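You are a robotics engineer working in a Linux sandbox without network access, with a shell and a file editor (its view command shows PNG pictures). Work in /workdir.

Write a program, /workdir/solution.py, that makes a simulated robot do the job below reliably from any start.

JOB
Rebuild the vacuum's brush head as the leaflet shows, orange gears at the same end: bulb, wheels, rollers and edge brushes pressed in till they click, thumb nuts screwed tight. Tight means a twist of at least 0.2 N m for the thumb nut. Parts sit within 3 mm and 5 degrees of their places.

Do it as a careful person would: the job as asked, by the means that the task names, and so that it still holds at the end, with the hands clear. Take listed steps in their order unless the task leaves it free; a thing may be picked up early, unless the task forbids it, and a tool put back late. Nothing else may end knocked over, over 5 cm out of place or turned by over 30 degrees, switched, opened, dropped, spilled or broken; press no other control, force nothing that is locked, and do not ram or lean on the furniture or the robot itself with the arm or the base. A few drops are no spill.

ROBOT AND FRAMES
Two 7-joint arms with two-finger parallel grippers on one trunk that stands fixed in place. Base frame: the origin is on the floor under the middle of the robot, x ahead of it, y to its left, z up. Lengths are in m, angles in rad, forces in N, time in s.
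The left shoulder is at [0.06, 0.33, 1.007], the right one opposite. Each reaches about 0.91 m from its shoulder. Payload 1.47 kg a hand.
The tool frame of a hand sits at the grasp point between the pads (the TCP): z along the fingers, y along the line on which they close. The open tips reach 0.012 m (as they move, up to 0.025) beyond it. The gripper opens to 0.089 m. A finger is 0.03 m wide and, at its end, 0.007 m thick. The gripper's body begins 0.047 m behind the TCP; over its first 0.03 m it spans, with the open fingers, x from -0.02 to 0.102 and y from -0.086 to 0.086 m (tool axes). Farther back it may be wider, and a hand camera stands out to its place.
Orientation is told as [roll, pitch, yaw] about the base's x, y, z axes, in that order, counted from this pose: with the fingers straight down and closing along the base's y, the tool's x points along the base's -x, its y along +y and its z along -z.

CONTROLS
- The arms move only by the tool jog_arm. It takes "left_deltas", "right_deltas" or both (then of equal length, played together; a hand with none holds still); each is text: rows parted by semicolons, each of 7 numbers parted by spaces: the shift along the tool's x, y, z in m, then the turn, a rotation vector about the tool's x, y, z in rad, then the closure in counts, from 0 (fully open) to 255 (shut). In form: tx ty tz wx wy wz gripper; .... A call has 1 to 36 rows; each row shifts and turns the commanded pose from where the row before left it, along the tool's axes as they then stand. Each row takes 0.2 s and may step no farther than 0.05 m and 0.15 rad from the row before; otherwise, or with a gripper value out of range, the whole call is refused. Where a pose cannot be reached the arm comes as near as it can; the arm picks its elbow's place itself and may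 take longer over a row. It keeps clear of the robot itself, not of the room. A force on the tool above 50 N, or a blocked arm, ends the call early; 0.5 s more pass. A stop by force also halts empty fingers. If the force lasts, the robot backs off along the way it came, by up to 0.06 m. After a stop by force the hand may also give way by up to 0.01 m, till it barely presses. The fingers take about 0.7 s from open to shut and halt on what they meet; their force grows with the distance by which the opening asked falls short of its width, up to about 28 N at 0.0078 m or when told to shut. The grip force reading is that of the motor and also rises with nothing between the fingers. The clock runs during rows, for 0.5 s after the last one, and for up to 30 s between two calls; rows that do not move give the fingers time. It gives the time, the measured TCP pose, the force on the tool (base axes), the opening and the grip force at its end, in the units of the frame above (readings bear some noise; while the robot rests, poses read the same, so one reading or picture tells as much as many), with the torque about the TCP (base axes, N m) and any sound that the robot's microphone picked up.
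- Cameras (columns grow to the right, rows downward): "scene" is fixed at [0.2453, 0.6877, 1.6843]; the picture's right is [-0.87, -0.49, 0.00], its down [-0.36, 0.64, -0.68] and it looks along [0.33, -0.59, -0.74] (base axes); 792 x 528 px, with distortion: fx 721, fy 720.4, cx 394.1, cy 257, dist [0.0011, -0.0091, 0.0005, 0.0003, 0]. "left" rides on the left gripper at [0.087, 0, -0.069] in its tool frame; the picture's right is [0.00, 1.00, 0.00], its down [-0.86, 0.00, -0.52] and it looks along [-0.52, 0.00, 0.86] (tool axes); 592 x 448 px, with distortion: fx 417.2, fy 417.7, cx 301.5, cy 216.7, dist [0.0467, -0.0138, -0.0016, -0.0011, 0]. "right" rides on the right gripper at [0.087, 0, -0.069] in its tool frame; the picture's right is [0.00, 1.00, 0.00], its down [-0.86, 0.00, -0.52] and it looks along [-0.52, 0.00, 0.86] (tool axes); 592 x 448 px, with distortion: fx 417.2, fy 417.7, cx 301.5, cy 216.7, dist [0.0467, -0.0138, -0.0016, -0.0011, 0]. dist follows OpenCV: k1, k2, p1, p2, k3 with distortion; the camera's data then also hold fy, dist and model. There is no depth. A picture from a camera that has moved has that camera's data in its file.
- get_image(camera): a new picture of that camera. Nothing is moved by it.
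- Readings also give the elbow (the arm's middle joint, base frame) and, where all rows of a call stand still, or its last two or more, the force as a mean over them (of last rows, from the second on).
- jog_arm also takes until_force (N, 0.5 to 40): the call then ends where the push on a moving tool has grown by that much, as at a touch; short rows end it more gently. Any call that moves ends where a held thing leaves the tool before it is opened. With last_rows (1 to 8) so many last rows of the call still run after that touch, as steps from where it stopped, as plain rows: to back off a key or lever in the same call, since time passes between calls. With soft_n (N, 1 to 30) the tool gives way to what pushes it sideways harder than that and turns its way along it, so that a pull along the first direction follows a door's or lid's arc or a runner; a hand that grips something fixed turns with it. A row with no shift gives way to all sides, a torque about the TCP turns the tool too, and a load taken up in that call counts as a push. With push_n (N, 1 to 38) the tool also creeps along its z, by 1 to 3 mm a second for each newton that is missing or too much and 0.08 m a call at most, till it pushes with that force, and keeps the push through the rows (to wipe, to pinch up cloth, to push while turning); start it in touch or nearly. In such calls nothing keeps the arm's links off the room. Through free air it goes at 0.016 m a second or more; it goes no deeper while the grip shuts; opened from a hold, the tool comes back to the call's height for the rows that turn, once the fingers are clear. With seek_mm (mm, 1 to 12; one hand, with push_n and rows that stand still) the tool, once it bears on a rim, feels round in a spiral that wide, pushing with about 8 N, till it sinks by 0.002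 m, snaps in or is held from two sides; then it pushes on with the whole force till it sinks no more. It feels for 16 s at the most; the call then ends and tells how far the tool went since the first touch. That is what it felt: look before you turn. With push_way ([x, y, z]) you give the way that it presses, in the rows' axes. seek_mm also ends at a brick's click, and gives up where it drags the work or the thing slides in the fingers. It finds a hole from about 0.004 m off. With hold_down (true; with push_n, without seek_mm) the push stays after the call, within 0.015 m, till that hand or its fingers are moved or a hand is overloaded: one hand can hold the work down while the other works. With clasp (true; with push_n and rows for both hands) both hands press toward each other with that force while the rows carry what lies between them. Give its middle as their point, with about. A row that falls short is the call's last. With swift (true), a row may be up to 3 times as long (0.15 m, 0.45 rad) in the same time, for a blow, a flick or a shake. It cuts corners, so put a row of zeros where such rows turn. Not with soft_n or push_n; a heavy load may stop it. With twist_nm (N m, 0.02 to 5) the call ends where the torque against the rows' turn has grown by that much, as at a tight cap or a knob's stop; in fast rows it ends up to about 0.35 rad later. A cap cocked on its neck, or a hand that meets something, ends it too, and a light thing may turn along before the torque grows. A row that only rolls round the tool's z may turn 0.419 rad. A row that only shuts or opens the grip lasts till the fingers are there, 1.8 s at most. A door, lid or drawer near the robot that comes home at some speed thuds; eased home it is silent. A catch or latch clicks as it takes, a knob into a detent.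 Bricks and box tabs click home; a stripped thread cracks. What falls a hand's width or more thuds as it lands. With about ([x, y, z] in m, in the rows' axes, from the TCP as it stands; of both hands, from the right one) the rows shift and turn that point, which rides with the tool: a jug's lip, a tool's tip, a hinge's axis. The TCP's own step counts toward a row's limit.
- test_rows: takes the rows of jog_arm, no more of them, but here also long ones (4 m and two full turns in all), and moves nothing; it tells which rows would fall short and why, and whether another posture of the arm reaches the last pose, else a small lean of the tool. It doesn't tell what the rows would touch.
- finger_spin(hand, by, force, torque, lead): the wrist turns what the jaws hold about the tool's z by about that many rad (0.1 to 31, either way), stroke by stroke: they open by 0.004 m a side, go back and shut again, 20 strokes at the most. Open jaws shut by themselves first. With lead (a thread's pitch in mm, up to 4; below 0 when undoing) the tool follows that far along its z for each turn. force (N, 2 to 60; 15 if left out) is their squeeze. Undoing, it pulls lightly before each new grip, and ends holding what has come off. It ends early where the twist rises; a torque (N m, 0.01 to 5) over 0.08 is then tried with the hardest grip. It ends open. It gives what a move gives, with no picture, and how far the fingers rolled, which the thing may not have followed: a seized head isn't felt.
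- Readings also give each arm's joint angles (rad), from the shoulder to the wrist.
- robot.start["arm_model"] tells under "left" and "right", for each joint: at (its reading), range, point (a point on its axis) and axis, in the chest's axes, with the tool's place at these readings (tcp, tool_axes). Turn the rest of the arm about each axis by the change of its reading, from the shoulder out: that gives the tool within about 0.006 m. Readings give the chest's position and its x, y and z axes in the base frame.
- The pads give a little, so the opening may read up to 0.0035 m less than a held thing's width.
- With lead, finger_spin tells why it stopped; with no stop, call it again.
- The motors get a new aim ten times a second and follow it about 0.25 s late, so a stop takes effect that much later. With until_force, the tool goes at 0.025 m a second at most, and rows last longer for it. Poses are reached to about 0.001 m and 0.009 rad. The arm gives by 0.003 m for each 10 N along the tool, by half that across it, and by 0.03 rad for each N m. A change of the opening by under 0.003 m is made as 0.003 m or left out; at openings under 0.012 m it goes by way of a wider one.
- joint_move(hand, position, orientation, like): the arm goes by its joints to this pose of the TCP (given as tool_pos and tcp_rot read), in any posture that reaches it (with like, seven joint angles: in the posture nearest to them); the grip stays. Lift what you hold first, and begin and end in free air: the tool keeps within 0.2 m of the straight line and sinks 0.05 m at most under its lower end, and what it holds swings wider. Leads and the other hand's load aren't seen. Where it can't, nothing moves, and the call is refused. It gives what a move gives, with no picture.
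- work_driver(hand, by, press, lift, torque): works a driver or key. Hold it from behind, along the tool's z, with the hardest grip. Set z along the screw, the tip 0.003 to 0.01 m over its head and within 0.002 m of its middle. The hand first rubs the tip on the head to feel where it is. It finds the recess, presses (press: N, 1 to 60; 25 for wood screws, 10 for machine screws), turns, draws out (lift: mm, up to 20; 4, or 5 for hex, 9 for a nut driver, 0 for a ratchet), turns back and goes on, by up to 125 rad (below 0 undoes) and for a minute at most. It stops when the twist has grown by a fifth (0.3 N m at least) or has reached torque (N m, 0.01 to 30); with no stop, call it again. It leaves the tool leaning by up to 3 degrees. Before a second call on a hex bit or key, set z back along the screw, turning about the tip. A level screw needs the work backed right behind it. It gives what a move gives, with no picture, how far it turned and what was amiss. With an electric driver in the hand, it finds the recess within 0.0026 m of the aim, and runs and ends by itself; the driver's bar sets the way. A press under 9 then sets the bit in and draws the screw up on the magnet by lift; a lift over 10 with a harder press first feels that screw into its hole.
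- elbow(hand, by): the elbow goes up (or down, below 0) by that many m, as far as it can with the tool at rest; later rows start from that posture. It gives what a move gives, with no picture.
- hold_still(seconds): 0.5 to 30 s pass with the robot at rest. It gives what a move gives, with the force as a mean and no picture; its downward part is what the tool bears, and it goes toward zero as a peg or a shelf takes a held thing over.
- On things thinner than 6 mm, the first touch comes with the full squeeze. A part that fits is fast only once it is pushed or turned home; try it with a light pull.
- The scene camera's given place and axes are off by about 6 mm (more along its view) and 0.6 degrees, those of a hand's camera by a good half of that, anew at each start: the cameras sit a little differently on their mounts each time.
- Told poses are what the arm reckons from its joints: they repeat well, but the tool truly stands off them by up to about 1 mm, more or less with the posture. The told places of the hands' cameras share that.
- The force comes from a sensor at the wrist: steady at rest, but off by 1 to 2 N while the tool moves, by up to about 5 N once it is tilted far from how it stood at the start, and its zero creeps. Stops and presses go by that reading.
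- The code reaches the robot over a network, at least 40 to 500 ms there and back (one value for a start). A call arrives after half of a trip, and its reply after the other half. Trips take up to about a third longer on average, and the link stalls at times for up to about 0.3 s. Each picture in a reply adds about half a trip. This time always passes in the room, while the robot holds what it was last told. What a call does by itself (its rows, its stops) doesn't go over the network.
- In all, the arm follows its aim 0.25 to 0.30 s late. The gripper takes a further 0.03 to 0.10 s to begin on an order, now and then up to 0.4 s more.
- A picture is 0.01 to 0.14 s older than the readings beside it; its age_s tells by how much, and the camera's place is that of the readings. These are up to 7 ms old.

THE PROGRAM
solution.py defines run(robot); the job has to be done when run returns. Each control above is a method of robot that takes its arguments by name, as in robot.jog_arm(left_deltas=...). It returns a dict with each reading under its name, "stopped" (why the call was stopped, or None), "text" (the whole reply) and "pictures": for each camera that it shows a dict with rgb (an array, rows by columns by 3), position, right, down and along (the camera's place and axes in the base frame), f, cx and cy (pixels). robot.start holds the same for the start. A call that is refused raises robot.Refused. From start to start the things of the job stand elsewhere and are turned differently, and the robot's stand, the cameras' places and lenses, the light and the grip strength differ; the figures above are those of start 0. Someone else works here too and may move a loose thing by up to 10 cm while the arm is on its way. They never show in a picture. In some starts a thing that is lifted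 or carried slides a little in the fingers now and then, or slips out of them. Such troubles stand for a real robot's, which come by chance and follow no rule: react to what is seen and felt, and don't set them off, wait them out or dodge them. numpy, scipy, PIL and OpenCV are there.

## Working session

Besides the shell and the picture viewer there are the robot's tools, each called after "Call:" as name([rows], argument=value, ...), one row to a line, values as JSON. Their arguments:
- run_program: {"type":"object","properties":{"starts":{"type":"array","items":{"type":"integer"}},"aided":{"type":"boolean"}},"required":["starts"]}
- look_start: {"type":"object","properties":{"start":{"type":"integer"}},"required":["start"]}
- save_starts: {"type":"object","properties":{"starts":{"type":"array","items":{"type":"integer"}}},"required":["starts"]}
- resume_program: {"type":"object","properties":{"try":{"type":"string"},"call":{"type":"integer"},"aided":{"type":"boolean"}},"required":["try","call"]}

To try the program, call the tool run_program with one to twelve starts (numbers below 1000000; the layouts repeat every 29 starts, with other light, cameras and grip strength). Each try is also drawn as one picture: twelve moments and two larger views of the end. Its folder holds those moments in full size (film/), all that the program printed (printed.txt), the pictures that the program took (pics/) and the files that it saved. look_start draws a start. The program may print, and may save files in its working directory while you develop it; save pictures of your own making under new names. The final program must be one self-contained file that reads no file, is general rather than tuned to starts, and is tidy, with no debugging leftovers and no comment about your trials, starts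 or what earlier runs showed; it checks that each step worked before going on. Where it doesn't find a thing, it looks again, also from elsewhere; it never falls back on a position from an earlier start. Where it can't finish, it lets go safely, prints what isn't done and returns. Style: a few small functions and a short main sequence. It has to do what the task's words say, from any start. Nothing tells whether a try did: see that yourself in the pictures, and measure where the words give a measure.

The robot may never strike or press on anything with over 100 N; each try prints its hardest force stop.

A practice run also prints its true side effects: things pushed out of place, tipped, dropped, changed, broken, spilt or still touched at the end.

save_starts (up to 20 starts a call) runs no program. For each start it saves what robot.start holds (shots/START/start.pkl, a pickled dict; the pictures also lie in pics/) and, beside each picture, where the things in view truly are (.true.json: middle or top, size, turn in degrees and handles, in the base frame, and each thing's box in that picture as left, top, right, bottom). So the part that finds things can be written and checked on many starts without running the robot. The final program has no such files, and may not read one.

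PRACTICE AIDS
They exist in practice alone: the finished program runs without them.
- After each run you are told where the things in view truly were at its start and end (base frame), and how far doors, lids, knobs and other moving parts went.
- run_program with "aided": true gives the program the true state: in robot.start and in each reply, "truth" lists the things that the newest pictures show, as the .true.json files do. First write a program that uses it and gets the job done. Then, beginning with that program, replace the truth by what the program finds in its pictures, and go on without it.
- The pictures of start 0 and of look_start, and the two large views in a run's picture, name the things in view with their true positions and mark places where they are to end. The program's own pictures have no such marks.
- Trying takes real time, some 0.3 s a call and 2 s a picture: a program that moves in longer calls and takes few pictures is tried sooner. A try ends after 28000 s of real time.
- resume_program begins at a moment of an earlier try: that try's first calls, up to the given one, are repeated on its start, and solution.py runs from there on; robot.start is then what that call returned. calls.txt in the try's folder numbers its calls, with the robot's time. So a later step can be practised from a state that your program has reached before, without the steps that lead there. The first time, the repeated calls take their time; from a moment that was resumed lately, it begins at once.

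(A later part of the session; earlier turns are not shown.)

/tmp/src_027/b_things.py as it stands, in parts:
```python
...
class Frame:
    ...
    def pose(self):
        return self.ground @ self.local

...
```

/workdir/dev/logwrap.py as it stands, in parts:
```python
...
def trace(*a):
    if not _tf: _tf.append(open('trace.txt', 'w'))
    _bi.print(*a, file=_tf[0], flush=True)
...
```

Call:
run_program(starts=[407,415,417,422], aided=false)

```text
start 407: the program ran to its end; ended at 1795 s after 669 calls; force stops 1, the hardest at 50 N; side effects: none; picture: runs/027_start407/film.png
truly, at the start (base frame, m): brush head shell middle [0.674, 0.095, 0.78], turned -90.0 degrees; brush roll middle [0.705, 0.498, 0.778], turned -4.0 degrees; brush motor middle [0.823, 0.355, 0.772], turned -94.0 degrees; idler gear middle [0.636, 0.441, 0.773], turned -94.0 degrees; circuit board middle [0.703, 0.341, 0.773], turned -94.0 degrees; headlamp lens middle [0.757, 0.362, 0.774], turned -94.0 degrees; sole plate middle [0.754, -0.224, 0.771], turned -87.0 degrees; squeegee strip middle [0.624, -0.232, 0.764], turned -87.0 degrees; bearing block middle [0.641, 0.381, 0.774], turned -94.0 degrees; bearing block middle [0.636, 0.326, 0.774], turned -94.0 degrees; headlamp bulb middle [0.7, 0.431, 0.77], turned -94.0 degrees; rear wheel middle [0.574, 0.421, 0.779], turned -94.0 degrees; front roller middle [0.61, -0.127, 0.766], turned -87.0 degrees; edge brush middle [0.561, -0.14, 0.763], turned 3.0 degrees; thumb nut middle [0.545, -0.203, 0.76], turned 50.0 degrees; rear wheel middle [0.568, 0.346, 0.779], turned -94.0 degrees
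truly, at the end (base frame, m): brush head shell middle [0.614, 0.104, 0.78], turned -90.0 degrees; brush roll middle [0.582, 0.105, 0.789], turned -90.0 degrees; sole plate middle [0.613, 0.104, 0.803], turned -90.0 degrees; squeegee strip middle [0.616, 0.104, 0.809], turned -90.0 degrees; rear wheel middle [0.682, 0.219, 0.793], turned -90.0 degrees; front roller middle [0.539, 0.179, 0.808], turned -90.0 degrees; edge brush middle [0.58, -0.022, 0.808], turned -90.0 degrees; thumb nut middle [0.688, 0.154, 0.805], turned 5.0 degrees; rear wheel middle [0.681, -0.011, 0.793], turned 90.0 degrees; front roller middle [0.538, 0.029, 0.808], turned 90.0 degrees; edge brush middle [0.581, 0.23, 0.808], turned -90.0 degrees; thumb nut middle [0.687, 0.054, 0.805], turned -18.0 degrees; brush head sole tray middle [0.694, -0.229, 0.759], turned -87.0 degrees; brush head drive tray middle [0.7, 0.411, 0.767], turned -94.0 degrees
Mishap: the front roller is not where it was.
Mishap: the front roller is not where it was.
Mishap: the squeegee is not where it was.
Mishap: the edge brush is not where it was.
Mishap: the edge brush is not where it was.
The brush head is rebuilt.

start 415: the program ran to its end; ended at 1821 s after 658 calls; force stops 0; side effects: none; picture: runs/027_start415/film.png
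truly, at the start (base frame, m): brush head shell middle [0.671, 0.037, 0.78], turned 173.0 degrees; brush roll middle [0.703, 0.433, 0.778], turned -6.0 degrees; brush motor middle [0.817, 0.287, 0.772], turned -96.0 degrees; idler gear middle [0.632, 0.377, 0.773], turned -96.0 degrees; circuit board middle [0.697, 0.275, 0.773], turned -96.0 degrees; headlamp lens middle [0.751, 0.294, 0.774], turned -96.0 degrees; sole plate middle [0.753, -0.283, 0.771], turned -91.0 degrees; squeegee strip middle [0.623, -0.281, 0.764], turned -91.0 degrees; bearing block middle [0.636, 0.316, 0.774], turned -96.0 degrees; bearing block middle [0.63, 0.262, 0.774], turned -96.0 degrees; headlamp bulb middle [0.696, 0.365, 0.77], turned -96.0 degrees; rear wheel middle [0.57, 0.358, 0.779], turned -96.0 degrees; front roller middle [0.617, -0.176, 0.766], turned -91.0 degrees; edge brush middle [0.566, -0.185, 0.763], turned -1.0 degrees; thumb nut middle [0.57, -0.25, 0.76], turned -91.0 degrees; rear wheel middle [0.562, 0.284, 0.779], turned -96.0 degrees
truly, at the end (base frame, m): brush head shell middle [0.612, 0.037, 0.78], turned -90.0 degrees; brush roll middle [0.58, 0.039, 0.789], turned -90.0 degrees; idler gear middle [0.611, -0.065, 0.778], turned 89.0 degrees; headlamp lens middle [0.522, 0.038, 0.774], turned 90.0 degrees; sole plate middle [0.612, 0.036, 0.803], turned -90.0 degrees; squeegee strip middle [0.615, 0.036, 0.809], turned 90.0 degrees; bearing block middle [0.579, -0.082, 0.774], turned -90.0 degrees; rear wheel middle [0.679, 0.152, 0.793], turned -91.0 degrees; front roller middle [0.537, 0.111, 0.808], turned -89.0 degrees; edge brush middle [0.579, 0.162, 0.808], turned -89.0 degrees; thumb nut middle [0.685, 0.087, 0.805], turned 147.0 degrees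; rear wheel middle [0.678, -0.078, 0.793], turned 90.0 degrees; front roller middle [0.537, -0.039, 0.808], turned -90.0 degrees; edge brush middle [0.58, -0.09, 0.808], turned 90.0 degrees; thumb nut middle [0.685, -0.013, 0.805], turned 43.0 degrees; brush head sole tray middle [0.694, -0.284, 0.759], turned -90.0 degrees
Mishap: the left arm was stopped on its way: stopped in row 7 (left hand): the held thing left the tool; the commanded pose is now the measured one.
The brush head is rebuilt.

start 417: the program ran to its end; ended at 1589 s after 611 calls; force stops 0; side effects: none; picture: runs/027_start417/film.png
truly, at the start (base frame, m): brush head shell middle [0.695, 0.058, 0.78], turned 93.0 degrees; brush roll middle [0.69, 0.442, 0.778], turned 0.0 degrees; brush motor middle [0.818, 0.309, 0.772], turned -90.0 degrees; idler gear middle [0.626, 0.38, 0.773], turned -90.0 degrees; circuit board middle [0.7, 0.285, 0.773], turned -90.0 degrees; headlamp lens middle [0.752, 0.31, 0.774], turned -90.0 degrees; sole plate middle [0.748, -0.28, 0.771], turned -90.0 degrees; squeegee strip middle [0.618, -0.28, 0.764], turned -90.0 degrees; bearing block middle [0.635, 0.32, 0.774], turned -90.0 degrees; bearing block middle [0.635, 0.265, 0.774], turned -90.0 degrees; headlamp bulb middle [0.69, 0.375, 0.77], turned -90.0 degrees; rear wheel middle [0.565, 0.355, 0.779], turned -90.0 degrees; front roller middle [0.61, -0.175, 0.766], turned -90.0 degrees; edge brush middle [0.56, -0.185, 0.763], turned 0.0 degrees; thumb nut middle [0.565, -0.25, 0.76], turned -90.0 degrees; rear wheel middle [0.565, 0.28, 0.779], turned -90.0 degrees
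truly, at the end (base frame, m): brush head shell middle [0.611, 0.049, 0.78], turned -90.0 degrees; brush roll middle [0.578, 0.049, 0.789], turned -90.0 degrees; sole plate middle [0.611, 0.049, 0.803], turned -90.0 degrees; squeegee strip middle [0.615, 0.05, 0.809], turned 90.0 degrees; rear wheel middle [0.679, 0.164, 0.793], turned -90.0 degrees; front roller middle [0.536, 0.125, 0.808], turned -90.0 degrees; edge brush middle [0.578, 0.175, 0.808], turned -90.0 degrees; thumb nut middle [0.684, 0.099, 0.805], turned 140.0 degrees; rear wheel middle [0.677, -0.066, 0.793], turned 89.0 degrees; front roller middle [0.536, -0.025, 0.808], turned -90.0 degrees; edge brush middle [0.578, -0.077, 0.808], turned -90.0 degrees; thumb nut middle [0.683, -0.001, 0.805], turned 60.0 degrees; brush head sole tray middle [0.69, -0.28, 0.759], turned -90.0 degrees; brush head drive tray middle [0.692, 0.354, 0.767], turned -91.0 degrees
Mishap: the fingers did not get hold of the thumb nut.
Mishap: the fingers did not get hold of the thumb nut.
Mishap: the fingers did not get hold of the thumb nut.
Mishap: the edge brush is not where it was.
The brush head is rebuilt.

start 422: the program ran to its end; ended at 1608 s after 560 calls; force stops 0; side effects: none; picture: runs/027_start422/film.png
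truly, at the start (base frame, m): brush head shell middle [0.695, 0.14, 0.78], turned -169.0 degrees; brush roll middle [0.685, 0.511, 0.778], turned 4.0 degrees; brush motor middle [0.823, 0.387, 0.772], turned -86.0 degrees; idler gear middle [0.626, 0.444, 0.773], turned -86.0 degrees; circuit board middle [0.707, 0.355, 0.773], turned -86.0 degrees; headlamp lens middle [0.757, 0.383, 0.774], turned -86.0 degrees; sole plate middle [0.757, -0.209, 0.771], turned -88.0 degrees; squeegee strip middle [0.627, -0.213, 0.764], turned -88.0 degrees; bearing block middle [0.639, 0.385, 0.774], turned -86.0 degrees; bearing block middle [0.643, 0.33, 0.774], turned -86.0 degrees; headlamp bulb middle [0.69, 0.444, 0.77], turned -86.0 degrees; rear wheel middle [0.567, 0.415, 0.779], turned -86.0 degrees; front roller middle [0.616, -0.108, 0.766], turned -88.0 degrees; edge brush middle [0.551, -0.147, 0.76], turned 92.0 degrees; thumb nut middle [0.573, -0.185, 0.76], turned -88.0 degrees; rear wheel middle [0.573, 0.34, 0.779], turned -86.0 degrees
truly, at the end (base frame, m): brush head shell middle [0.611, 0.118, 0.78], turned -90.0 degrees; brush roll middle [0.578, 0.118, 0.789], turned -90.0 degrees; brush motor middle [0.639, 0.058, 0.776], turned -90.0 degrees; headlamp lens middle [0.521, 0.117, 0.774], turned 90.0 degrees; sole plate middle [0.611, 0.118, 0.803], turned -90.0 degrees; squeegee strip middle [0.614, 0.118, 0.809], turned 90.0 degrees; headlamp bulb middle [0.542, 0.118, 0.77], turned -129.0 degrees; edge brush middle [0.578, 0.244, 0.808], turned 90.0 degrees; thumb nut middle [0.684, 0.068, 0.805], turned 68.0 degrees; rear wheel middle [0.678, 0.003, 0.793], turned 90.0 degrees; front roller middle [0.536, 0.043, 0.808], turned -90.0 degrees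; edge brush middle [0.578, -0.008, 0.808], turned 90.0 degrees; thumb nut middle [0.684, 0.168, 0.805], turned 136.0 degrees; brush head sole tray middle [0.696, -0.211, 0.759], turned -89.0 degrees; brush head drive tray middle [0.692, 0.424, 0.767], turned -86.0 degrees; brush head leaflet middle [0.997, 0.036, 0.883], turned -89.0 degrees
The brush head is rebuilt.
```

```bash
cd /workdir; cat /tmp/mcR.txt | cut -c1-230; grep -c . /tmp/mcA.txt; grep "DEAD\|HIT\|Error" /tmp/mcA.txt | cut -c1-260; for s in 407 415 417 422; do tail -3 runs/027_start$s/trace.txt | cut -c1-100; grep " pic " runs/027_start$s/trace.txt | tail -1; done
```

```text
ok   0 thumb  table e0.48 [ 475 -250] up[-1. -0.  0.] | LAY[ 0.67 -0.4 ] r Y(-4.5,(0,0,0),0) 39>10 1s | SEAT r Y(-4.5,(0,0,0),0) 0>0 0s
ok   1 thumb  sole plate e0.48 [27 57] up[-0. -0.  1.] | SEAT r Y(-4.5,(0,0,0),0) 0>0 0s
ok   2 front  table e0.48 [ 517 -250] up[-0.  0.  1.] | TEASE[42. 24.] 2s | SEAT r Y(-7,(0,0,0),0) 0>0 0s
ok   4 squeeg sole plate e0.48 [63 20] up[-0.1  1.   0.2] | AIR r Z(-0.9,(42,0,0),0) 13>90 0s | SEAT l Y(1.5,(0,0,0),0) 0>0
DEAD 5 edge b table e0.48 [ 540 -248] up[ 0.9  0.4 -0. ] | TEASE[42. 24.] 7s | TEASE[24.  0.] 6s | TEASE[24.  0.] 6s | TEASE[24.  0.] 6s | TEASE[24.  0.] 5s | TEASE[24.  0.] 6s
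ok   6 circui drive tray e0.48 [ 74 -22] up[ 0.  -1.   0.2] | AIR l X(-1.5,(0,0,-8),0) 0>80 0s | SEAT r Y(-5,(0,0,0),0) 0>0
ok   8 idler  shell e0.48 [ 68 -76] up[-0.8  0.   0.5] | TEASE[21. 12.] 7s | SEAT l Y(-3,(0,0,0),0) 38>20 1s
ok   10 bearin drive tray e0.48 [ 96 -63] up[ 0.  1. -0.] | STAND[ 0.55 -0.15] l X(11.8,(0,0,0),0) 60>30 1s | SEAT l Y(0,(0,0,0),0) 0>0 0s
ok   11 motor table e0.48 [733 216] up[0.  0.1 1. ] | SEAT l Y(-6.5,(0,0,0),0) 5>0 0s
DEAD 12 lens drive tray e0.48 [112 -25] up[0.  0.9 0.3] | HIT | TEASE[0. 0.] 1s | HIT | TEASE[0. 0.] 1s | HIT | TEASE[0. 0.] 1s | HIT | TEASE[0. 0.] 1s | HIT | TEASE[0. 0.] 0s | HIT | TEASE[0. 0.] 1s
ok   13 brush  shell e0.48 [-43   7] up[-0.1 -0.1  1. ] | HIT | SEAT l Y(-11,(0,0,0),0) 9>0 1s
DEAD 14 rear w shell e0.48 [63  2] up[0.6 0.1 0.8] | TEASE[ 0. -0.] 9s | TEASE[ 0. -0.] 10s | TEASE[ 0. -0.] 22s | TEASE[ 0. -0.] 20s | TEASE[ 0. -0.] 9s | TEASE[ 0. -0.] 11s
ok   15 rear w shell e0.48 [-73  52] up[0.9 0.  0.3] | LAY[0.73 0.18] l Y(0,(8,0,0),0) 19>19 52s | STAND[ 0.64 -0.16] l Y(-4,(0,0,0),0) 24>50 7s | SEAT l X(8,(0,0,0),0) 20>0 1s
DEAD 16 sole p sole tray e0.48 [-145   -7] up[ 0.1 -0.2 -1. ] | HIT | TEASE[ 0. -0.] 1s | HIT | TEASE[ 0. -0.] 1s | HIT | TEASE[ 0. -0.] 1s | HIT | TEASE[ 0. -0.] 1s | HIT | TEASE[ 0. -0.] 1s | HIT | TEASE[ 0. -0.] 1s
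ok   17 circui shell e0.48 [31 70] up[-0.7 -0.5  0.6] | TEASE[ 0. 48.] 5s | AIR r Z(-1.5,(-29,0,0),0) 36>90 2s | SEAT l Y(-5,(0,0,0),0) 0>0
ok   18 bulb shell e0.48 [-92 -27] up[ 1.   0.1 -0.1] | LAY[0.73 0.19] l Y(-4.5,(0,0,0),0) 5>5 34s | AIR l Y(-3,(0,0,-19),4) 16>70 6s | SEAT r Y(-2,(0,0,4),0) 10>10
ok   19 idler  drive tray e0.48 [  8 -92] up[0.9 0.  0.4] | SEAT l Y(-3,(0,0,0),0) 37>30 0s
ok   20 bearin table e0.48 [463 -60] up[-0.1  0.8 -0.6] | STAND[ 0.55 -0.2 ] l X(-1,(0,0,-8),8) 66>60 2s | SEAT r X(11.8,(0,0,0),0) 0>0 0s
ok   21 motor drive tray e0.48 [105  97] up[0.1 0.2 1. ] | HIT | STAND[0.72 0.18] l Y(-4,(18,0,0),0) 12>0 2s | SEAT l Y(-6.5,(0,0,0),0) 1>0 0s
ok   22 lens shell e0.48 [-95  54] up[ 0.5 -0.   0.9] | SEAT r Y(3,(0,0,0),0) 29>0 1s
ok   23 brush  drive tray e0.48 [-65   5] up[-0. -0.  1.] | SEAT l Y(-11,(0,0,0),0) 1>0 0s
ok   24 rear w shell e0.48 [-66  -4] up[-0.  -0.1  1. ] | TEASE[24. 42.] 12s | SEAT l X(8,(0,0,0),0) 6>0 0s
ok   25 rear w shell e0.48 [-116   67] up[0.  0.1 1. ] | SEAT l X(8,(0,0,0),0) 6>0 0s
DEAD 26 sole p shell e0.48 [15 14] up[-0.   0.1 -1. ] | TEASE[0. 0.] 0s | TEASE[0. 0.] 0s | TEASE[0. 0.] 0s | TEASE[0. 0.] 0s | TEASE[0. 0.] 0s | TEASE[0. 0.] 0s
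ok   27 circui shell e0.48 [-74 -40] up[ 0.  1. -0.] | TEASE[ 24. -42.] 1s | AIR r X(-1.5,(0,0,-8),0) 12>80 0s | SEAT l Y(-5,(0,0,0),0) 0>0
ok   28 bulb drive tray e0.48 [ 55 -27] up[1.  0.1 0. ] | LAY[0.73 0.23] l Y(-2,(0,0,4),0) 15>5 16s | AIR l Y(-3,(0,0,-19),0) 6>80 6s | SEAT r Y(-2,(0,0,4),0) 0>0
ok   29 idler  shell e0.48 [-66   0] up[-0.   0.1  1. ] | STAND[0.72 0.23] l X(4,(0,0,0),0) 8>0 2s | SEAT l Y(-3,(0,0,0),0) 0>0 0s
ok   30 bearin shell e0.48 [-28 -22] up[ 0. -0.  1.] | SEAT r X(11.8,(0,0,0),0) 0>0 0s
DEAD 31 bearin shell e0.48 [-94 -36] up[ 0.9  0.  -0.3] | TEASE[-12. -21.] 15s | TEASE[24.  0.] 14s | TEASE[ 6. 10.] 13s | TEASE[-24. -42.] 14s | TEASE[24.  0.] 14s | TEASE[-12. -21.] 14s
ok   33 lens drive tray e0.48 [ 46 -31] up[0.1 1.  0.1] | HIT | AIR l Z(-0.5,(40,0,0),0) 9>90 0s | SEAT r Y(3,(0,0,0),0) 0>0
ok   35 rear w table e0.48 [538 244] up[0. 0. 1.] | SEAT l X(8,(0,0,0),0) 9>10 0s
ok   36 rear w drive tray e0.48 [ 72 -86] up[0.  0.1 1. ] | SEAT l X(8,(0,0,0),0) 14>0 0s
ok   37 sole p shell e0.48 [3 0] up[-0.1 -0.1  1. ] | HIT | SEAT l Y(1.5,(0,3,3),0) 7>0 0s
144
DEAD 0 10 circui shell e0.48 [-42 -12] up[ 0. -0. -1.] | TEASE[ 6. 10.] 0s | TEASE[ 0. 24.] 0s | TEASE[ 0. 12.] 0s | TEASE[ 6. 10.] 0s | TEASE[-10.   6.] 0s | TEASE[-12.   0.] 0s
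DEAD 0 12 circui shell e0.48 [-111   15] up[ 0. -1. -0.] | TEASE[10. -6.] 1s | TEASE[ 0. 12.] 1s | TEASE[  0. -12.] 1s | TEASE[ 0. 12.] 1s | TEASE[  0. -12.] 1s | TEASE[ 0. 12.] 1s
DEAD 5 13 motor table e0.53 [816 348] up[-0.  -0.2  1. ] | NOTEASE 17s | NOTEASE 17s | NOTEASE 16s | NOTEASE 17s | NOTEASE 17s | NOTEASE 16s
ok   7 10 brush  table e0.48 [626 507] up[ 0.  -0.1  1. ] | HIT | STAND[0.64 0.24] l Y(-4,(0,0,0),0) 3>0 1s | SEAT l Y(-11,(0,0,0),0) 0>0 0s
DEAD 8 9 rear w shell e0.53 [-64 -11] up[1.  0.  0.3] | NOTEASE 12s | NOTEASE 12s | NOTEASE 12s | NOTEASE 11s | NOTEASE 12s | NOTEASE 14s
DEAD 12 9 thumb  table e0.53 [774  -3] up[-1.   0.2  0. ] | LAY[0.61 0.15] l Y(-4.5,(0,0,0),0) 23>30 1s | STAND[0.61 0.15] l Y(-4.5,(0,0,0),0) 0>0 6s | STAND[0.61 0.15] l Y(-4.5,(0,0,0),0) 0>0 6s | STAND[0.61 0.15] l Y(-4.5,(0,0,0),0) 0>0 6s | STAND[0.61 0.15]
DEAD 14 9 front  sole plate e0.53 [-73 -80] up[-0.   0.1  1. ] | TEASE[12.  0.] 12s | TEASE[9. 5.] 14s | TEASE[-10.  -6.] 14s | TEASE[10.  6.] 13s | TEASE[-12.   0.] 12s | TEASE[1. 0.] 13s
DEAD 16 12 edge b sole tray e0.48 [   0 -105] up[-0.  0. -1.] | TEASE[-12.  21.] 1s | TEASE[-12.   0.] 1s | TEASE[  0. -24.] 1s | TEASE[  0. -24.] 1s | TEASE[  0. -24.] 1s | TEASE[  0. -24.] 1s
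DEAD 17 12 edge b sole tray e0.48 [-125 -116] up[ 0. -0. -1.] | TEASE[-12. -21.] 1s | TEASE[12.  0.] 1s | TEASE[-12. -21.] 1s | TEASE[12.  0.] 1s | TEASE[-12. -21.] 1s | TEASE[24.  0.] 1s
  #667 t1794 jog_a L  [419.9, 418.0, 229.3] [-0.5, 0.3, -180.0] F [0.8, 0.2, 0.6] T [-0.01, 0.13, 0.
  #668 t1795 jog_a R  [656.8, -381.6, 194.1] [0.1, 0.0, -176.7] F [2.5, -0.4, 1.4] T [0.04, 0.39, -0
The brush head is rebuilt.
  #666 pic right  real 4325
  #657 t1819 jog_a L  [420.4, 420.2, 230.0] [0.1, -0.1, -179.8] F [-0.2, -0.4, 0.4] T [0.03, 0.01, 0
  #658 t1821 jog_a R  [644.3, -434.3, 195.0] [0.4, 0.0, 179.7] F [0.3, -0.6, 0.6] T [0.14, 0.02, -0.
The brush head is rebuilt.
  #656 pic right  real 4875
  #610 t1588 jog_a L  [419.8, 420.8, 230.2] [0.1, 0.2, -180.0] F [1.3, 0.8, 0.1] T [-0.13, 0.18, 0.0
  #611 t1589 jog_a R  [641.7, -430.6, 194.8] [0.2, -0.1, -179.8] F [0.3, -0.5, -1.0] T [0.08, 0.03, 
The brush head is rebuilt.
  #609 pic right  real 3923
  #559 t1606 jog_a L  [420.7, 420.0, 230.3] [-0.1, -0.1, -179.8] F [0.3, -0.3, 0.2] T [0.04, 0.07, 0
  #560 t1608 jog_a R  [643.9, -60.7, 194.7] [0.0, -0.1, -177.9] F [-0.4, 1.5, -0.4] T [-0.21, -0.05,
The brush head is rebuilt.
  #558 pic right  real 4080
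```

View /workdir/runs/027_start407/film.png

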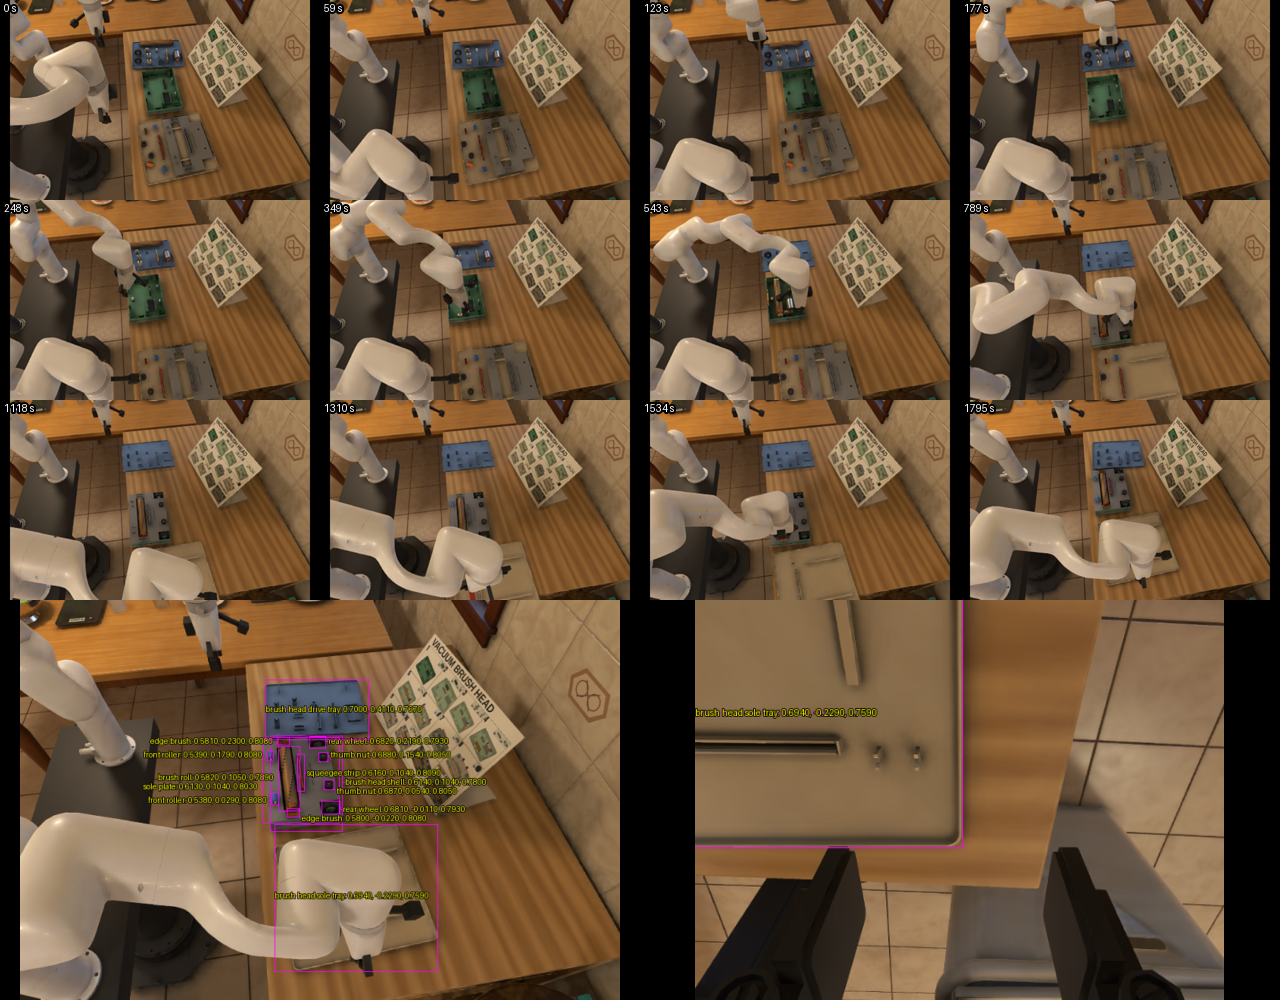

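```bash
cd /workdir; cat > dev/sum.sh <<'EOF'
# sum.sh RUN: clicks, nuts, seat fits and mishaps of one run
t=runs/$1/trace.txt; echo "== $1 snaps $(grep -c snap $t) tight $(grep -c 'torque asked' $t)"
awk '/^--- state/{printf "\n%s %s %s:", $3,$4,$5} /snap/{printf " SNAP"} /HIGH/{printf " H%s",$NF} /RUBBED/{printf " r"} /torque asked/{printf " TIGHT"} /seatfit/{for(i=1;i<NF;i++) if($i=="views") printf " [%s/%s]",$(i+1),$(i+3)} /^Mishap/{printf " MISHAP"} /    hunt/{printf " hunt"} /SPARE/{printf " spare"} /a force of|50 N|blocked/{if($0!~/stops so far/ || $0~/above/) printf " FORCE"}' $t; echo
EOF
for s in 407 415 417 422; do bash dev/sum.sh 027_start$s; done
```

```text
== 027_start407 snaps 7 tight 2

33 circuit board: H0.1 [0.48/0.5] [0.46/3.2]
89 bulb : H6.5 r H0.6 [0.74/0.5] [0.63/4.7] SNAP
120 idler gear: H0.1 [0.60/1.1] [0.60/1.1]
140 bearing block: H-0.0 [0.57/0.3] [0.57/0.3]
160 bearing block: H-0.7 [0.59/0.5] [0.59/0.5]
180 motor : H0.2 [0.55/1.5] [0.53/4.3]
200 lens : H39.4 r H-1.0 [0.55/1.5] [0.57/1.5]
223 brush roll: H-0.4 [0.72/1.4] [0.77/1.4]
243 rear wheel: H0.7 [0.50/0.7] [0.50/0.7] SNAP
270 rear wheel: H0.8 [0.59/0.8] [0.59/0.8] SNAP
297 sole plate: H0.7 [0.59/1.0] [0.59/1.0]
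329 thumb nut: H4.4 TIGHT
346 thumb nut: spare H4.7 H5.0 TIGHT
379 front roller: MISHAP hunt H1.8 [0.55/1.4] [0.55/1.4] SNAP
420 front roller: MISHAP hunt H2.3 [0.55/0.8] [0.56/0.9] SNAP
461 squeegee : MISHAP hunt spare H0.6 [0.54/0.5] [0.54/1.2]
507 edge brush: MISHAP hunt spare H5.0 H1.7 [0.71/1.0] [0.66/1.9] SNAP
569 edge brush: spare MISHAP hunt spare H1.1 H6.9 r H2.1 [0.60/0.8] [0.61/2.1] SNAP
631 trays :
== 027_start415 snaps 7 tight 2

48 circuit board: H-0.0 [0.48/0.8] [0.46/2.8]
104 bulb : H0.5 [0.62/0.4] [0.55/4.6] SNAP
130 idler gear: H0.3 [0.60/1.4] [0.60/1.3]
150 bearing block: H1.6 [0.61/0.6] [0.61/0.7]
170 bearing block: H0.6 [0.56/0.5] [0.55/3.1]
190 motor : MISHAP hunt H9.2 r H9.5 r H-0.7 [0.29/1.7] [0.50/3.0]
237 lens : H5.8 r H5.9 r H6.3 r H5.5 H5.7 H0.2 [0.52/4.0] [0.00/2.9]
278 brush roll: H3.2 r H3.3 r H3.3 r H3.3 H4.7 H-2.6 [0.67/3.3] [0.65/2.7]
321 rear wheel: H0.1 [0.41/0.6] [0.41/0.6] SNAP
346 rear wheel: H6.7 r H6.5 r H6.4 SNAP r H6.5
369 sole plate: H0.6 [0.61/1.7] [0.61/1.3]
401 thumb nut: H8.5 r H5.3 TIGHT
421 thumb nut: H8.9 r H5.0 TIGHT
441 front roller: H1.4 [0.60/1.0] [0.59/1.0] SNAP
485 front roller: H11.3 SNAP r H1.1
502 squeegee : H10.6 r H3.5 r H3.4 r H3.5 H1.9 H8.6 r H1.8 [0.58/1.0] [0.50/3.6]
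546 edge brush: H5.9 r H2.7 [0.78/1.1] [0.61/6.1] SNAP
577 edge brush: H8.3 r H8.4 r H3.7 r H3.5 [0.72/0.7] [0.70/1.3] SNAP
613 trays :
== 027_start417 snaps 7 tight 2

33 circuit board: H0.2 [0.47/0.7] [0.51/2.7]
89 bulb : H0.9 [0.78/0.1] [0.74/1.5] SNAP
116 idler gear: H2.8 [0.58/0.8] [0.62/0.8]
136 bearing block: H-1.0 [0.61/0.8] [0.61/0.7]
156 bearing block: H-0.5 [0.58/0.8] [0.51/4.2]
176 motor : H2.2 [0.57/4.0] [0.57/4.4]
196 lens : H-0.3 [0.52/3.1] [0.00/3.0]
216 brush roll: H-0.7 [0.69/0.9] [0.60/2.2]
236 rear wheel: H-0.5 [0.50/0.5] [0.49/0.5] SNAP
263 rear wheel: H0.2 [0.57/0.6] [0.57/0.6] SNAP
288 sole plate: H5.4 r H5.1 r H5.1 r H4.8 [0.64/0.6] [0.64/0.6]
329 thumb nut: MISHAP hunt MISHAP hunt MISHAP hunt H8.7 r H5.2 TIGHT
406 thumb nut: H4.1 TIGHT
423 front roller: SNAP H0.4
437 front roller: H0.3 [0.55/1.3] [0.57/1.3] SNAP
464 squeegee : H0.6 [0.54/0.4] [0.54/0.4]
484 edge brush: spare MISHAP hunt spare H0.3 H5.9 r H2.7 [0.60/0.7] [0.72/1.8] SNAP
546 edge brush: H1.8 [0.60/1.2] [0.45/6.3] SNAP
574 trays :
== 027_start422 snaps 7 tight 2

33 circuit board: H0.2 [0.27/0.8] [0.34/2.1]
89 bulb : H2.1 [0.77/0.3] [0.77/0.3] SNAP
117 idler gear: H0.3 [0.61/1.3] [0.62/1.3]
137 bearing block: H1.0 [0.61/0.6] [0.61/1.0]
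157 bearing block: H0.0 [0.59/0.7] [0.59/0.7]
177 motor : H-0.0 [0.54/1.3] [0.46/4.5]
197 lens : H-0.6 [0.58/0.2] [0.00/5.4]
217 brush roll: H1.0 [0.59/1.6] [0.59/1.7]
237 rear wheel: H1.1 [0.52/0.8] [0.52/0.8] SNAP
262 rear wheel: H-0.0 [0.52/0.6] [0.52/0.6] SNAP
287 sole plate: H0.6 [0.65/0.2] [0.65/0.2]
319 thumb nut: H4.7 TIGHT
336 thumb nut: H8.1 TIGHT
353 front roller: SNAP H0.9
367 front roller: H0.1 [0.60/1.1] [0.59/1.1] SNAP
392 squeegee : H9.8 r H2.3 [0.49/0.5] [0.52/0.7]
415 edge brush: H6.5 r H1.8 [0.80/0.8] [0.76/1.0] SNAP
444 edge brush: spare H-0.6 hunt spare H-0.5 H3.1 r H3.1 r H3.1 r H2.9 [0.60/1.2] [0.67/2.4] SNAP
523 trays :
```

```bash
cd /workdir; cat > dev/t.sh <<'EOF'
# t RUN from to [a]: the trace between two states
t () { awk -v a=$2 -v b=$3 '/^--- state/{if($3==a)f=1; if($3==b)f=0} f' runs/$1/trace.txt | sed 's/; the commanded pose.*//; s/ real [0-9]*//; s/ T \[[^]]*\]//; s/\[(.stops so far.*//' | if [ -z "$4" ]; then grep -v "jog_a\|joint\|^    slide"; else grep -v "^    slide"; fi | cut -c1-${5:-170}; }
EOF
source dev/t.sh; t 027_start417 176 236; t 027_start415 190 346
```

```text
--- state 176 motor
    next_move === motor left (1, 36.2, -6.5, (0, 0, 0), 0) grasp [0.0, 0.0, 17.4, 0.0, 0.0, 0.0] open [0.052 0.044] 
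  #178 pic left 
    match drive tray span 0.012 -> 0.51 [630.3, 365.3, -0.0, -0.2, 0.0, -90.0]
    confirm motor True 0.58 seat 352.8
    locate motor local [38.5, 128.4, 21.9, 0.0, -0.0, -0.2] 
  #184 pic left 
    held motor 
    match shell span 0.012 -> 0.78 [578.1, 61.4, -0.3, 0.0, 0.0, -91.4]
  #186 pic left 
    held motor 
    lower motor HIGH 2.2
  #192 pic left 
  #194 pic left 
  #196 pic left 
    match shell span 0.012 -> 0.67 [578.1, 61.3, -0.0, -0.0, -0.0, -91.2]
    seatfit motor 3 views 0.57 out 4.0 [0.4, -0.1, -3.3]
    seatfit motor 3 views 0.57 out 4.4 [0.4, 0.0, -2.5]
    inspect motor 
--- state 196 lens
    next_move === lens left (1, 3.2, 3, (0, 0, 0), 0) grasp [0.0, 0.0, 28.0, 0.0, 0.0, 0.0] open [0.019 0.008] 
  #198 pic left 
    match drive tray span 0.012 -> 0.50 [630.5, 365.4, -0.3, 0.0, 0.0, -90.2]
    confirm lens True 0.91 seat 326.1
    locate lens local [47.2, 62.0, 24.1, -0.0, 0.0, 0.0] 
  #204 pic left 
    held lens 
    match shell span 0.012 -> 0.64 [578.3, 60.8, -0.2, -0.0, 0.1, -91.3]
  #206 pic left 
    held lens 
    lower lens HIGH -0.3
  #212 pic left 
  #214 pic left 
  #216 pic left 
    match shell span 0.012 -> 0.62 [578.0, 61.0, 0.0, 0.1, -0.0, -91.3]
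    seatfit lens 3 views 0.52 out 3.1 [-0.2, 0.4, 1.5]
    seatfit lens 3 views 0.00 out 3.0 [-0.4, -1.9, 0.3]
    inspect lens 
--- state 216 brush roll
    next_move === brush roll left (1, 34.5, -11, (0, 0, 0), 0) grasp [0.0, 0.0, 13.0, 0.0, 0.0, 180.0] open [0.05 0.04] 
  #218 pic left 
    match drive tray span 0.012 -> 0.65 [630.0, 365.2, -0.1, -0.1, -0.3, -90.3]
    confirm brush roll True 0.77 seat 398.1
    locate brush roll local [-85.0, -0.0, 27.5, 0.0, -0.0, 90.0] 
  #224 pic left 
    held brush roll 
    match shell span 0.012 -> 0.59 [578.2, 60.9, -0.3, -0.0, -0.0, -91.4]
  #226 pic left 
    held brush roll 
    lower brush roll HIGH -0.7
  #232 pic left 
  #234 pic left 
  #236 pic left 
    match shell span 0.012 -> 0.67 [577.6, 61.3, -0.0, -0.0, -0.0, -91.3]
    seatfit brush roll 3 views 0.69 out 0.9 [0.5, 0.3, -0.5]
    seatfit brush roll 3 views 0.60 out 2.2 [2.0, 0.3, -0.4]
    inspect brush roll 
--- state 190 motor
    next_move === motor left (1, 36.2, -6.5, (0, 0, 0), 0) grasp [0.0, 0.0, 17.4, 0.0, 0.0, 0.0] open [0.052 0.044] 
  #192 pic left 
    match drive tray span 0.012 -> 0.48 [631.8, 366.3, 0.6, -0.2, -0.0, -90.5]
    confirm motor True 0.59 seat 353.5
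    locate motor local [38.5, 128.4, 21.9, 0.0, 0.0, -0.1] 
Mishap: the left arm was stopped on its way: stopped in row 7 (left hand): the held thing left the tool
  #200 pic left 
  #202 pic left 
  #204 pic left 
    rummage motor 3 views span 0.120 -> 0.63 [742.5, 288.8, 778.6, -117.7, 121.6, 5.9]
  #206 pic left 
  #208 pic left 
  #210 pic left 
    rummage motor 3 views span 0.012 -> 0.64 [741.7, 288.7, 779.8, 4.8, 9.2, -90.8]
    hunt motor on drive tray [76.6, 110.6, 29.3, -2.7, 9.0, -0.5] 
    next_move === motor left (1, 36.2, -6.5, (0, 0, 0), 0) grasp [0.0, 0.0, 17.4, 0.0, 0.0, 0.0] open [0.052 0.044] 
  #213 pic left 
    match drive tray span 0.012 -> 0.52 [632.1, 366.6, 0.9, -0.0, -0.0, -90.6]
    confirm motor True 0.64 seat 311.5
    locate motor local [76.8, 110.5, 29.2, -2.7, 9.5, -0.7] 
  #219 pic left 
    held motor 
    match shell span 0.012 -> 0.68 [581.3, 60.2, 0.9, -0.0, -0.1, -91.8]
  #221 pic left 
    held motor 
    lower motor HIGH 9.2
    rub motor 0.002 RUBBED 9.5
    lower motor HIGH 9.5
    rub motor 0.003 RUBBED -0.6
    lower motor HIGH -0.7
  #233 pic left 
  #235 pic left 
  #237 pic left 
    match shell span 0.012 -> 0.65 [579.6, 54.9, 0.3, -0.0, -0.2, -91.8]
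    seatfit motor 3 views 0.29 out 1.7 [0.4, 0.7, -0.7]
    seatfit motor 3 views 0.50 out 3.0 [0.5, 2.3, -1.2]
    inspect motor 
--- state 237 lens
    next_move === lens left (1, 3.2, 3, (0, 0, 0), 0) grasp [0.0, 0.0, 28.0, 0.0, 0.0, 0.0] open [0.019 0.008] 
  #239 pic left 
    match drive tray span 0.012 -> 0.52 [632.1, 366.0, 0.6, 0.1, -0.1, -90.5]
    confirm lens True 0.92 seat 330.4
    locate lens local [47.3, 62.2, 24.1, 0.3, -0.0, 0.1] 
  #245 pic left 
    held lens 
    match shell span 0.012 -> 0.64 [579.1, 53.6, -0.3, 0.1, 0.0, -92.0]
  #247 pic left 
    held lens 
    lower lens HIGH 5.8
    rub lens 0.002 RUBBED 5.9
    lower lens HIGH 5.9
    rub lens 0.003 RUBBED 6.3
    lower lens HIGH 6.3
    rub lens 0.004 RUBBED 5.6
    lower lens HIGH 5.5
    lower lens HIGH 5.7
    gauge lens slid [0.5, 0.2, 4.5]
  #266 pic left 
    held lens 
    match shell span 0.012 -> 0.62 [579.0, 53.7, -0.2, 0.0, 0.0, -93.1]
  #268 pic left 
    held lens 
    lower lens HIGH 0.2
  #274 pic left 
  #276 pic left 
  #278 pic left 
    match shell span 0.012 -> 0.56 [578.8, 54.6, 0.5, 0.1, -0.0, -93.2]
    seatfit lens 3 views 0.52 out 4.0 [-0.9, 0.2, 2.0]
    seatfit lens 3 views 0.00 out 2.9 [-0.3, -2.2, 0.6]
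    inspect lens 
--- state 278 brush roll
    next_move === brush roll left (1, 34.5, -11, (0, 0, 0), 0) grasp [0.0, 0.0, 13.0, 0.0, 0.0, 180.0] open [0.05 0.04] 
  #280 pic left 
    match drive tray span 0.012 -> 0.66 [630.2, 364.4, -0.1, 0.0, -0.3, -90.7]
    confirm brush roll True 0.78 seat 402.8
    locate brush roll local [-85.0, -0.3, 27.5, -0.0, 0.0, 90.1] 
  #286 pic left 
    held brush roll 
    match shell span 0.012 -> 0.57 [579.0, 54.4, -0.1, 0.0, 0.0, -93.2]
  #288 pic left 
    held brush roll 
    lower brush roll HIGH 3.2
    rub brush roll 0.002 RUBBED 3.4
    lower brush roll HIGH 3.3
    rub brush roll 0.003 RUBBED 3.3
    lower brush roll HIGH 3.3
    rub brush roll 0.004 RUBBED 3.3
    lower brush roll HIGH 3.3
  #302 pic left 
    held brush roll 
    match drive tray span 0.012 -> 0.59 [630.2, 364.5, 0.0, 0.0, -0.1, -90.7]
  #304 pic left 
    held brush roll 
    lower brush roll HIGH 4.7
    gauge brush roll slid [0.2, 0.3, 4.4]
  #309 pic left 
    held brush roll 
    match shell span 0.012 -> 0.57 [580.3, 54.5, 0.4, 0.0, 0.1, -93.3]
  #311 pic left 
    held brush roll 
    lower brush roll HIGH -2.6
  #317 pic left 
  #319 pic left 
  #321 pic left 
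    match shell span 0.012 -> 0.63 [579.1, 55.6, -0.6, 0.1, -0.0, -93.3]
    seatfit brush roll 3 views 0.67 out 3.3 [-0.3, 1.1, 0.6]
    seatfit brush roll 3 views 0.65 out 2.7 [-0.3, 1.6, 2.0]
    inspect brush roll 
--- state 321 rear wheel
    next_move === rear wheel left (0, 13.6, 8, (0, 0, 0), 0) grasp [0.0, 0.0, 32.9, -0.0, -0.0, -90.0] open [0.03 0.03] 
  #323 pic left 
    match drive tray span 0.012 -> 0.52 [631.4, 363.7, -0.4, 0.0, -0.0, -90.5]
    confirm rear wheel True 0.68 seat 375.5
    locate rear wheel local [77.5, -124.7, 29.0, 0.0, -0.0, 0.2] 
  #329 pic left 
    held rear wheel 
    match shell span 0.012 -> 0.61 [581.8, 55.5, 0.4, 0.1, 0.1, -93.2]
  #331 pic left 
    held rear wheel 
    lower rear wheel HIGH 0.1
  #337 pic left 
  #339 pic left 
  #341 pic left 
    match shell span 0.012 -> 0.57 [580.3, 55.7, -0.1, 0.0, -0.0, -93.1]
    seatfit rear wheel 3 views 0.41 out 0.6 [-0.3, 0.3, 0.1]
    seatfit rear wheel 3 views 0.41 out 0.6 [-0.3, 0.3, 0.1]
    inspect rear wheel 
```

```bash
cd /workdir; source dev/t.sh; t 027_start407 329 507 | grep -v "held\|seatfit"; grep -n "hardest" runs/027_start407/trace.txt | head -1 | cut -c1-420
```

```text
--- state 329 thumb nut
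    next_move === thumb nut right (1, 26, -4.5, (0, 0, 0), 0) grasp [0.0, 0.0, 20.0, 0.0, 0.0, -40.0] open [0.042 0.042] 
  #331 pic right 
    match sole tray span 0.012 -> 0.46 [675.8, -382.4, -0.2, 0.0, 0.0, -89.8]
    match thumb nut span 0.015 -> 0.80 [32.2, -125.4, 10.1, -0.0, -0.1, -0.0]
    locate thumb nut local [32.2, -125.4, 10.1, -0.0, -0.1, -0.0] 
  #337 pic right 
    match shell span 0.012 -> 0.52 [582.0, -69.8, 0.8, -0.0, -0.1, -89.6]
  #339 pic right 
    lower thumb nut HIGH 4.4
  #342 t789 finge R {'by': 31, 'force': 25, 'torque': 0.3, 'lead': 1.0} [654.9, -120.1, 76.4] [0.2, 0.5, 20.0] F [1.1, -1.0, 0.8] w38.0 f0 q3 -0.49  [('fingers rolled', 2
  #343 t852 finge R {'by': 31, 'force': 25, 'torque': 0.3, 'lead': 1.0} [655.0, -121.8, 73.5] [0.4, 0.4, 30.0] F [1.3, -1.1, 0.7] w38.0 f0 q3 -0.44  [('fingers rolled', 1
  #344 t875 finge R {'by': 31, 'force': 25, 'torque': 0.3, 'lead': 1.0} [654.7, -121.9, 73.7] [0.2, -0.3, 125.4] F [1.4, -1.0, 0.8] w38.0 f0  the twist at the wrist rose 
--- state 346 thumb nut
    next_move === thumb nut right (1, 26, 0, (0, 0, 2), 0) grasp [-0.0, 0.0, 22.5, 0.0, -0.0, -180.0] open [0.042 0.042] SPARE [-14.5, -2.4, 10.0, -0.0, -0.0, 89.8]
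  #348 pic right 
    match sole tray span 0.012 -> 0.55 [675.6, -372.7, -0.2, -0.0, 0.0, -89.5]
    match thumb nut span 0.015 -> 0.70 [-22.4, -148.8, 10.1, 0.1, 0.0, -0.0]
    locate thumb nut local [-22.4, -148.8, 10.1, 0.1, 0.0, -0.0] 
  #354 pic right 
    match sole tray span 0.012 -> 0.43 [662.7, -384.8, -0.1, 0.0, 0.1, -89.4]
  #356 pic right 
    match sole tray span 0.012 -> 0.40 [662.7, -385.0, 0.2, -0.0, 0.1, -89.3]
  #358 pic right 
    lower thumb nut HIGH 4.7
    next_move === thumb nut right (1, 26, -4.5, (0, 0, 0), 0) grasp [0.0, 0.0, 20.0, 0.0, 0.0, 180.0] open [0.042 0.042] 
  #364 pic right 
    match sole tray span 0.012 -> 0.47 [661.5, -385.1, -0.4, 0.0, 0.2, -89.1]
    match thumb nut span 0.015 -> 0.76 [-15.6, -0.2, 10.0, -0.0, -0.2, 89.8]
    locate thumb nut local [-15.6, -0.2, 10.0, -0.0, -0.2, 89.8] 
  #370 pic right 
    match shell span 0.012 -> 0.55 [583.4, -69.5, -0.1, 0.1, -0.0, -91.8]
  #372 pic right 
    lower thumb nut HIGH 5.0
  #375 t998 finge R {'by': 31, 'force': 25, 'torque': 0.3, 'lead': 1.0} [658.8, -22.9, 76.9] [0.5, 0.4, 38.2] F [1.5, -0.9, 0.9] w38.0 f0   [('fingers rolled', 15.882), (
  #376 t1061 finge R {'by': 31, 'force': 25, 'torque': 0.3, 'lead': 1.0} [656.8, -22.3, 74.7] [0.4, -0.1, 37.2] F [1.4, -0.9, 0.9] w38.0 f0   [('fingers rolled', 15.708),
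  #377 t1097 finge R {'by': 31, 'force': 25, 'torque': 0.3, 'lead': 1.0} [657.3, -20.8, 73.7] [0.0, -0.2, 98.1] F [1.2, -0.6, 0.9] w38.0 f0  the twist at the wrist rose t
--- state 379 front roller
    next_move === front roller right (1, 16.4, -7, (0, 0, 0), 0) grasp [0.0, 0.0, 17.9, 0.0, 0.0, 0.0] open [0.032 0.032] 
  #381 pic right 
    match sole tray span 0.012 -> 0.37 [660.7, -385.3, -0.6, 0.0, 0.1, -88.9]
    confirm front roller False 0.00 seat 360.3
  #383 pic right 
    match sole tray span 0.250 -> 0.55 [663.2, -385.5, 0.8, -0.0, -0.0, -89.3]
Mishap: the front roller is not where it was.
  #385 pic right 
  #387 pic right 
  #389 pic right 
    rummage front roller 3 views span 0.120 -> 0.50 [530.2, -418.4, 763.0, 1.2, 8.1, 170.6]
  #391 pic right 
  #393 pic right 
  #395 pic right 
    rummage front roller 3 views span 0.012 -> 0.59 [529.4, -418.2, 763.5, -3.9, 0.4, 169.9]
    hunt front roller on sole tray [31.1, -134.2, 12.7, 2.3, 1.9, -100.7] 
    next_move === front roller right (1, 16.4, -7, (0, 0, 0), 0) grasp [0.0, 0.0, 17.9, 0.0, 0.0, 0.0] open [0.024 0.032] 
  #397 pic right 
    match sole tray span 0.012 -> 0.34 [661.4, -382.6, -0.2, 0.0, -0.0, -88.2]
    confirm front roller True 0.52 seat 280.1
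    locate front roller local [31.2, -132.4, 12.7, 2.3, 1.9, -100.1] 
  #403 pic right 
    match shell span 0.012 -> 0.53 [581.9, -69.4, 0.6, -0.0, 0.0, -91.3]
  #405 pic right 
    lower front roller HIGH 1.8
  #411 pic right 
  #413 pic right 
  #415 pic right 
    match shell span 0.012 -> 0.51 [582.0, -69.5, 0.3, -0.0, 0.0, -91.3]
    inspect front roller 
--- state 420 front roller
    next_move === front roller right (1, 16.4, -7, (0, 0, 0), 0) grasp [0.0, 0.0, 17.9, 0.0, 0.0, 180.0] open [0.032 0.032] 
  #422 pic right 
    match sole tray span 0.012 -> 0.39 [661.3, -385.7, -0.3, -0.1, -0.0, -88.4]
    confirm front roller False 0.00 seat 301.2
  #424 pic right 
    match sole tray span 0.250 -> 0.55 [663.6, -385.9, 0.1, 0.0, -0.0, -89.3]
Mishap: the front roller is not where it was.
  #426 pic right 
  #428 pic right 
  #430 pic right 
    rummage front roller 3 views span 0.120 -> 0.54 [614.7, -264.3, 763.3, -16.5, -174.2, -4.1]
  #432 pic right 
  #434 pic right 
  #436 pic right 
    rummage front roller 3 views span 0.012 -> 0.52 [615.4, -264.5, 763.3, 8.8, 13.9, 169.5]
    hunt front roller on sole tray [-121.9, -46.7, 13.2, 2.6, -12.3, -100.1] 
    next_move === front roller right (1, 16.4, -2, (0, 0, 0), 0) grasp [0.0, 7.8, 21.5, -20.0, 0.0, 0.0] open [0.032 0.032] 
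  #438 pic right 
    match sole tray span 0.012 -> 0.46 [664.4, -385.3, -0.4, -0.1, -0.0, -88.6]
    confirm front roller True 0.50 seat 294.6
    locate front roller local [-122.3, -46.6, 13.3, 2.6, -12.3, -100.1] 
  #444 pic right 
    match shell span 0.012 -> 0.57 [582.3, -69.7, 0.5, 0.0, 0.0, -91.7]
  #446 pic right 
    lower front roller HIGH 2.3
  #452 pic right 
  #454 pic right 
  #456 pic right 
    match shell span 0.012 -> 0.50 [582.6, -69.6, 0.5, 0.1, -0.2, -91.8]
    inspect front roller 
--- state 461 squeegee
    next_move === squeegee right (1, 4, 1.5, (0, 0, 0), 0) grasp [0.0, 0.0, 26.5, 0.0, 0.0, 180.0] open [0.02 0.02] 
  #463 pic right 
    match sole tray span 0.012 -> 0.47 [661.2, -386.6, 0.1, -0.1, -0.0, -88.7]
    confirm squeegee False 0.01 seat 321.6
  #465 pic right 
    match sole tray span 0.250 -> 0.53 [663.5, -384.7, 0.6, 0.0, -0.0, -89.7]
Mishap: the squeegee is not where it was.
  #467 pic right 
  #469 pic right 
  #471 pic right 
    rummage squeegee 3 views span 0.120 -> 0.80 [552.9, -388.0, 758.1, -75.4, 69.7, -64.2]
  #473 pic right 
  #475 pic right 
  #477 pic right 
    rummage squeegee 3 views span 0.012 -> 0.82 [552.8, -387.8, 757.3, 72.6, -67.9, -65.1]
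    hunt squeegee on sole tray [2.6, -110.8, 6.7, 4.4, -123.1, -127.7] 
    next_move === squeegee right (2, 21, -0.9, (42, 0, 0), 0) grasp [42.0, 23.9, -0.0, -90.0, -0.0, -0.0] open [0.037 0.037] SPARE [533.3, 0.0, 190.0, 0.0, 0.0, 0.0]
  #479 pic right 
    match sole tray span 0.012 -> 0.42 [663.1, -387.4, -0.4, -0.0, 0.1, -88.7]
    confirm squeegee True 0.87 seat 325.5
    locate squeegee local [-0.7, -110.7, 6.6, 3.3, -123.7, -128.3] 
  #495 pic left 
    match shell span 0.012 -> 0.66 [582.4, -69.7, 0.4, 0.2, 0.2, -91.2]
  #497 pic left 
    lower squeegee HIGH 0.6
  #503 pic left 
  #505 pic left 
  #507 pic left 
    match shell span 0.012 -> 0.58 [582.5, -69.8, 0.4, -0.0, -0.1, -91.3]
    inspect squeegee 
839:  #482 t1357 jog_a R  [548.7, -347.1, 30.6] [-1.9, 0.2, 94.0] F [2.0, -0.8, 1.6] T [0.1, 0.32, -0.03] w21.3 f28 q3 -0.44 row 1 (right hand): the force on the tool passed its limit at 50 N (th [('stops so far', '1, the hardest at 50 N')]
```

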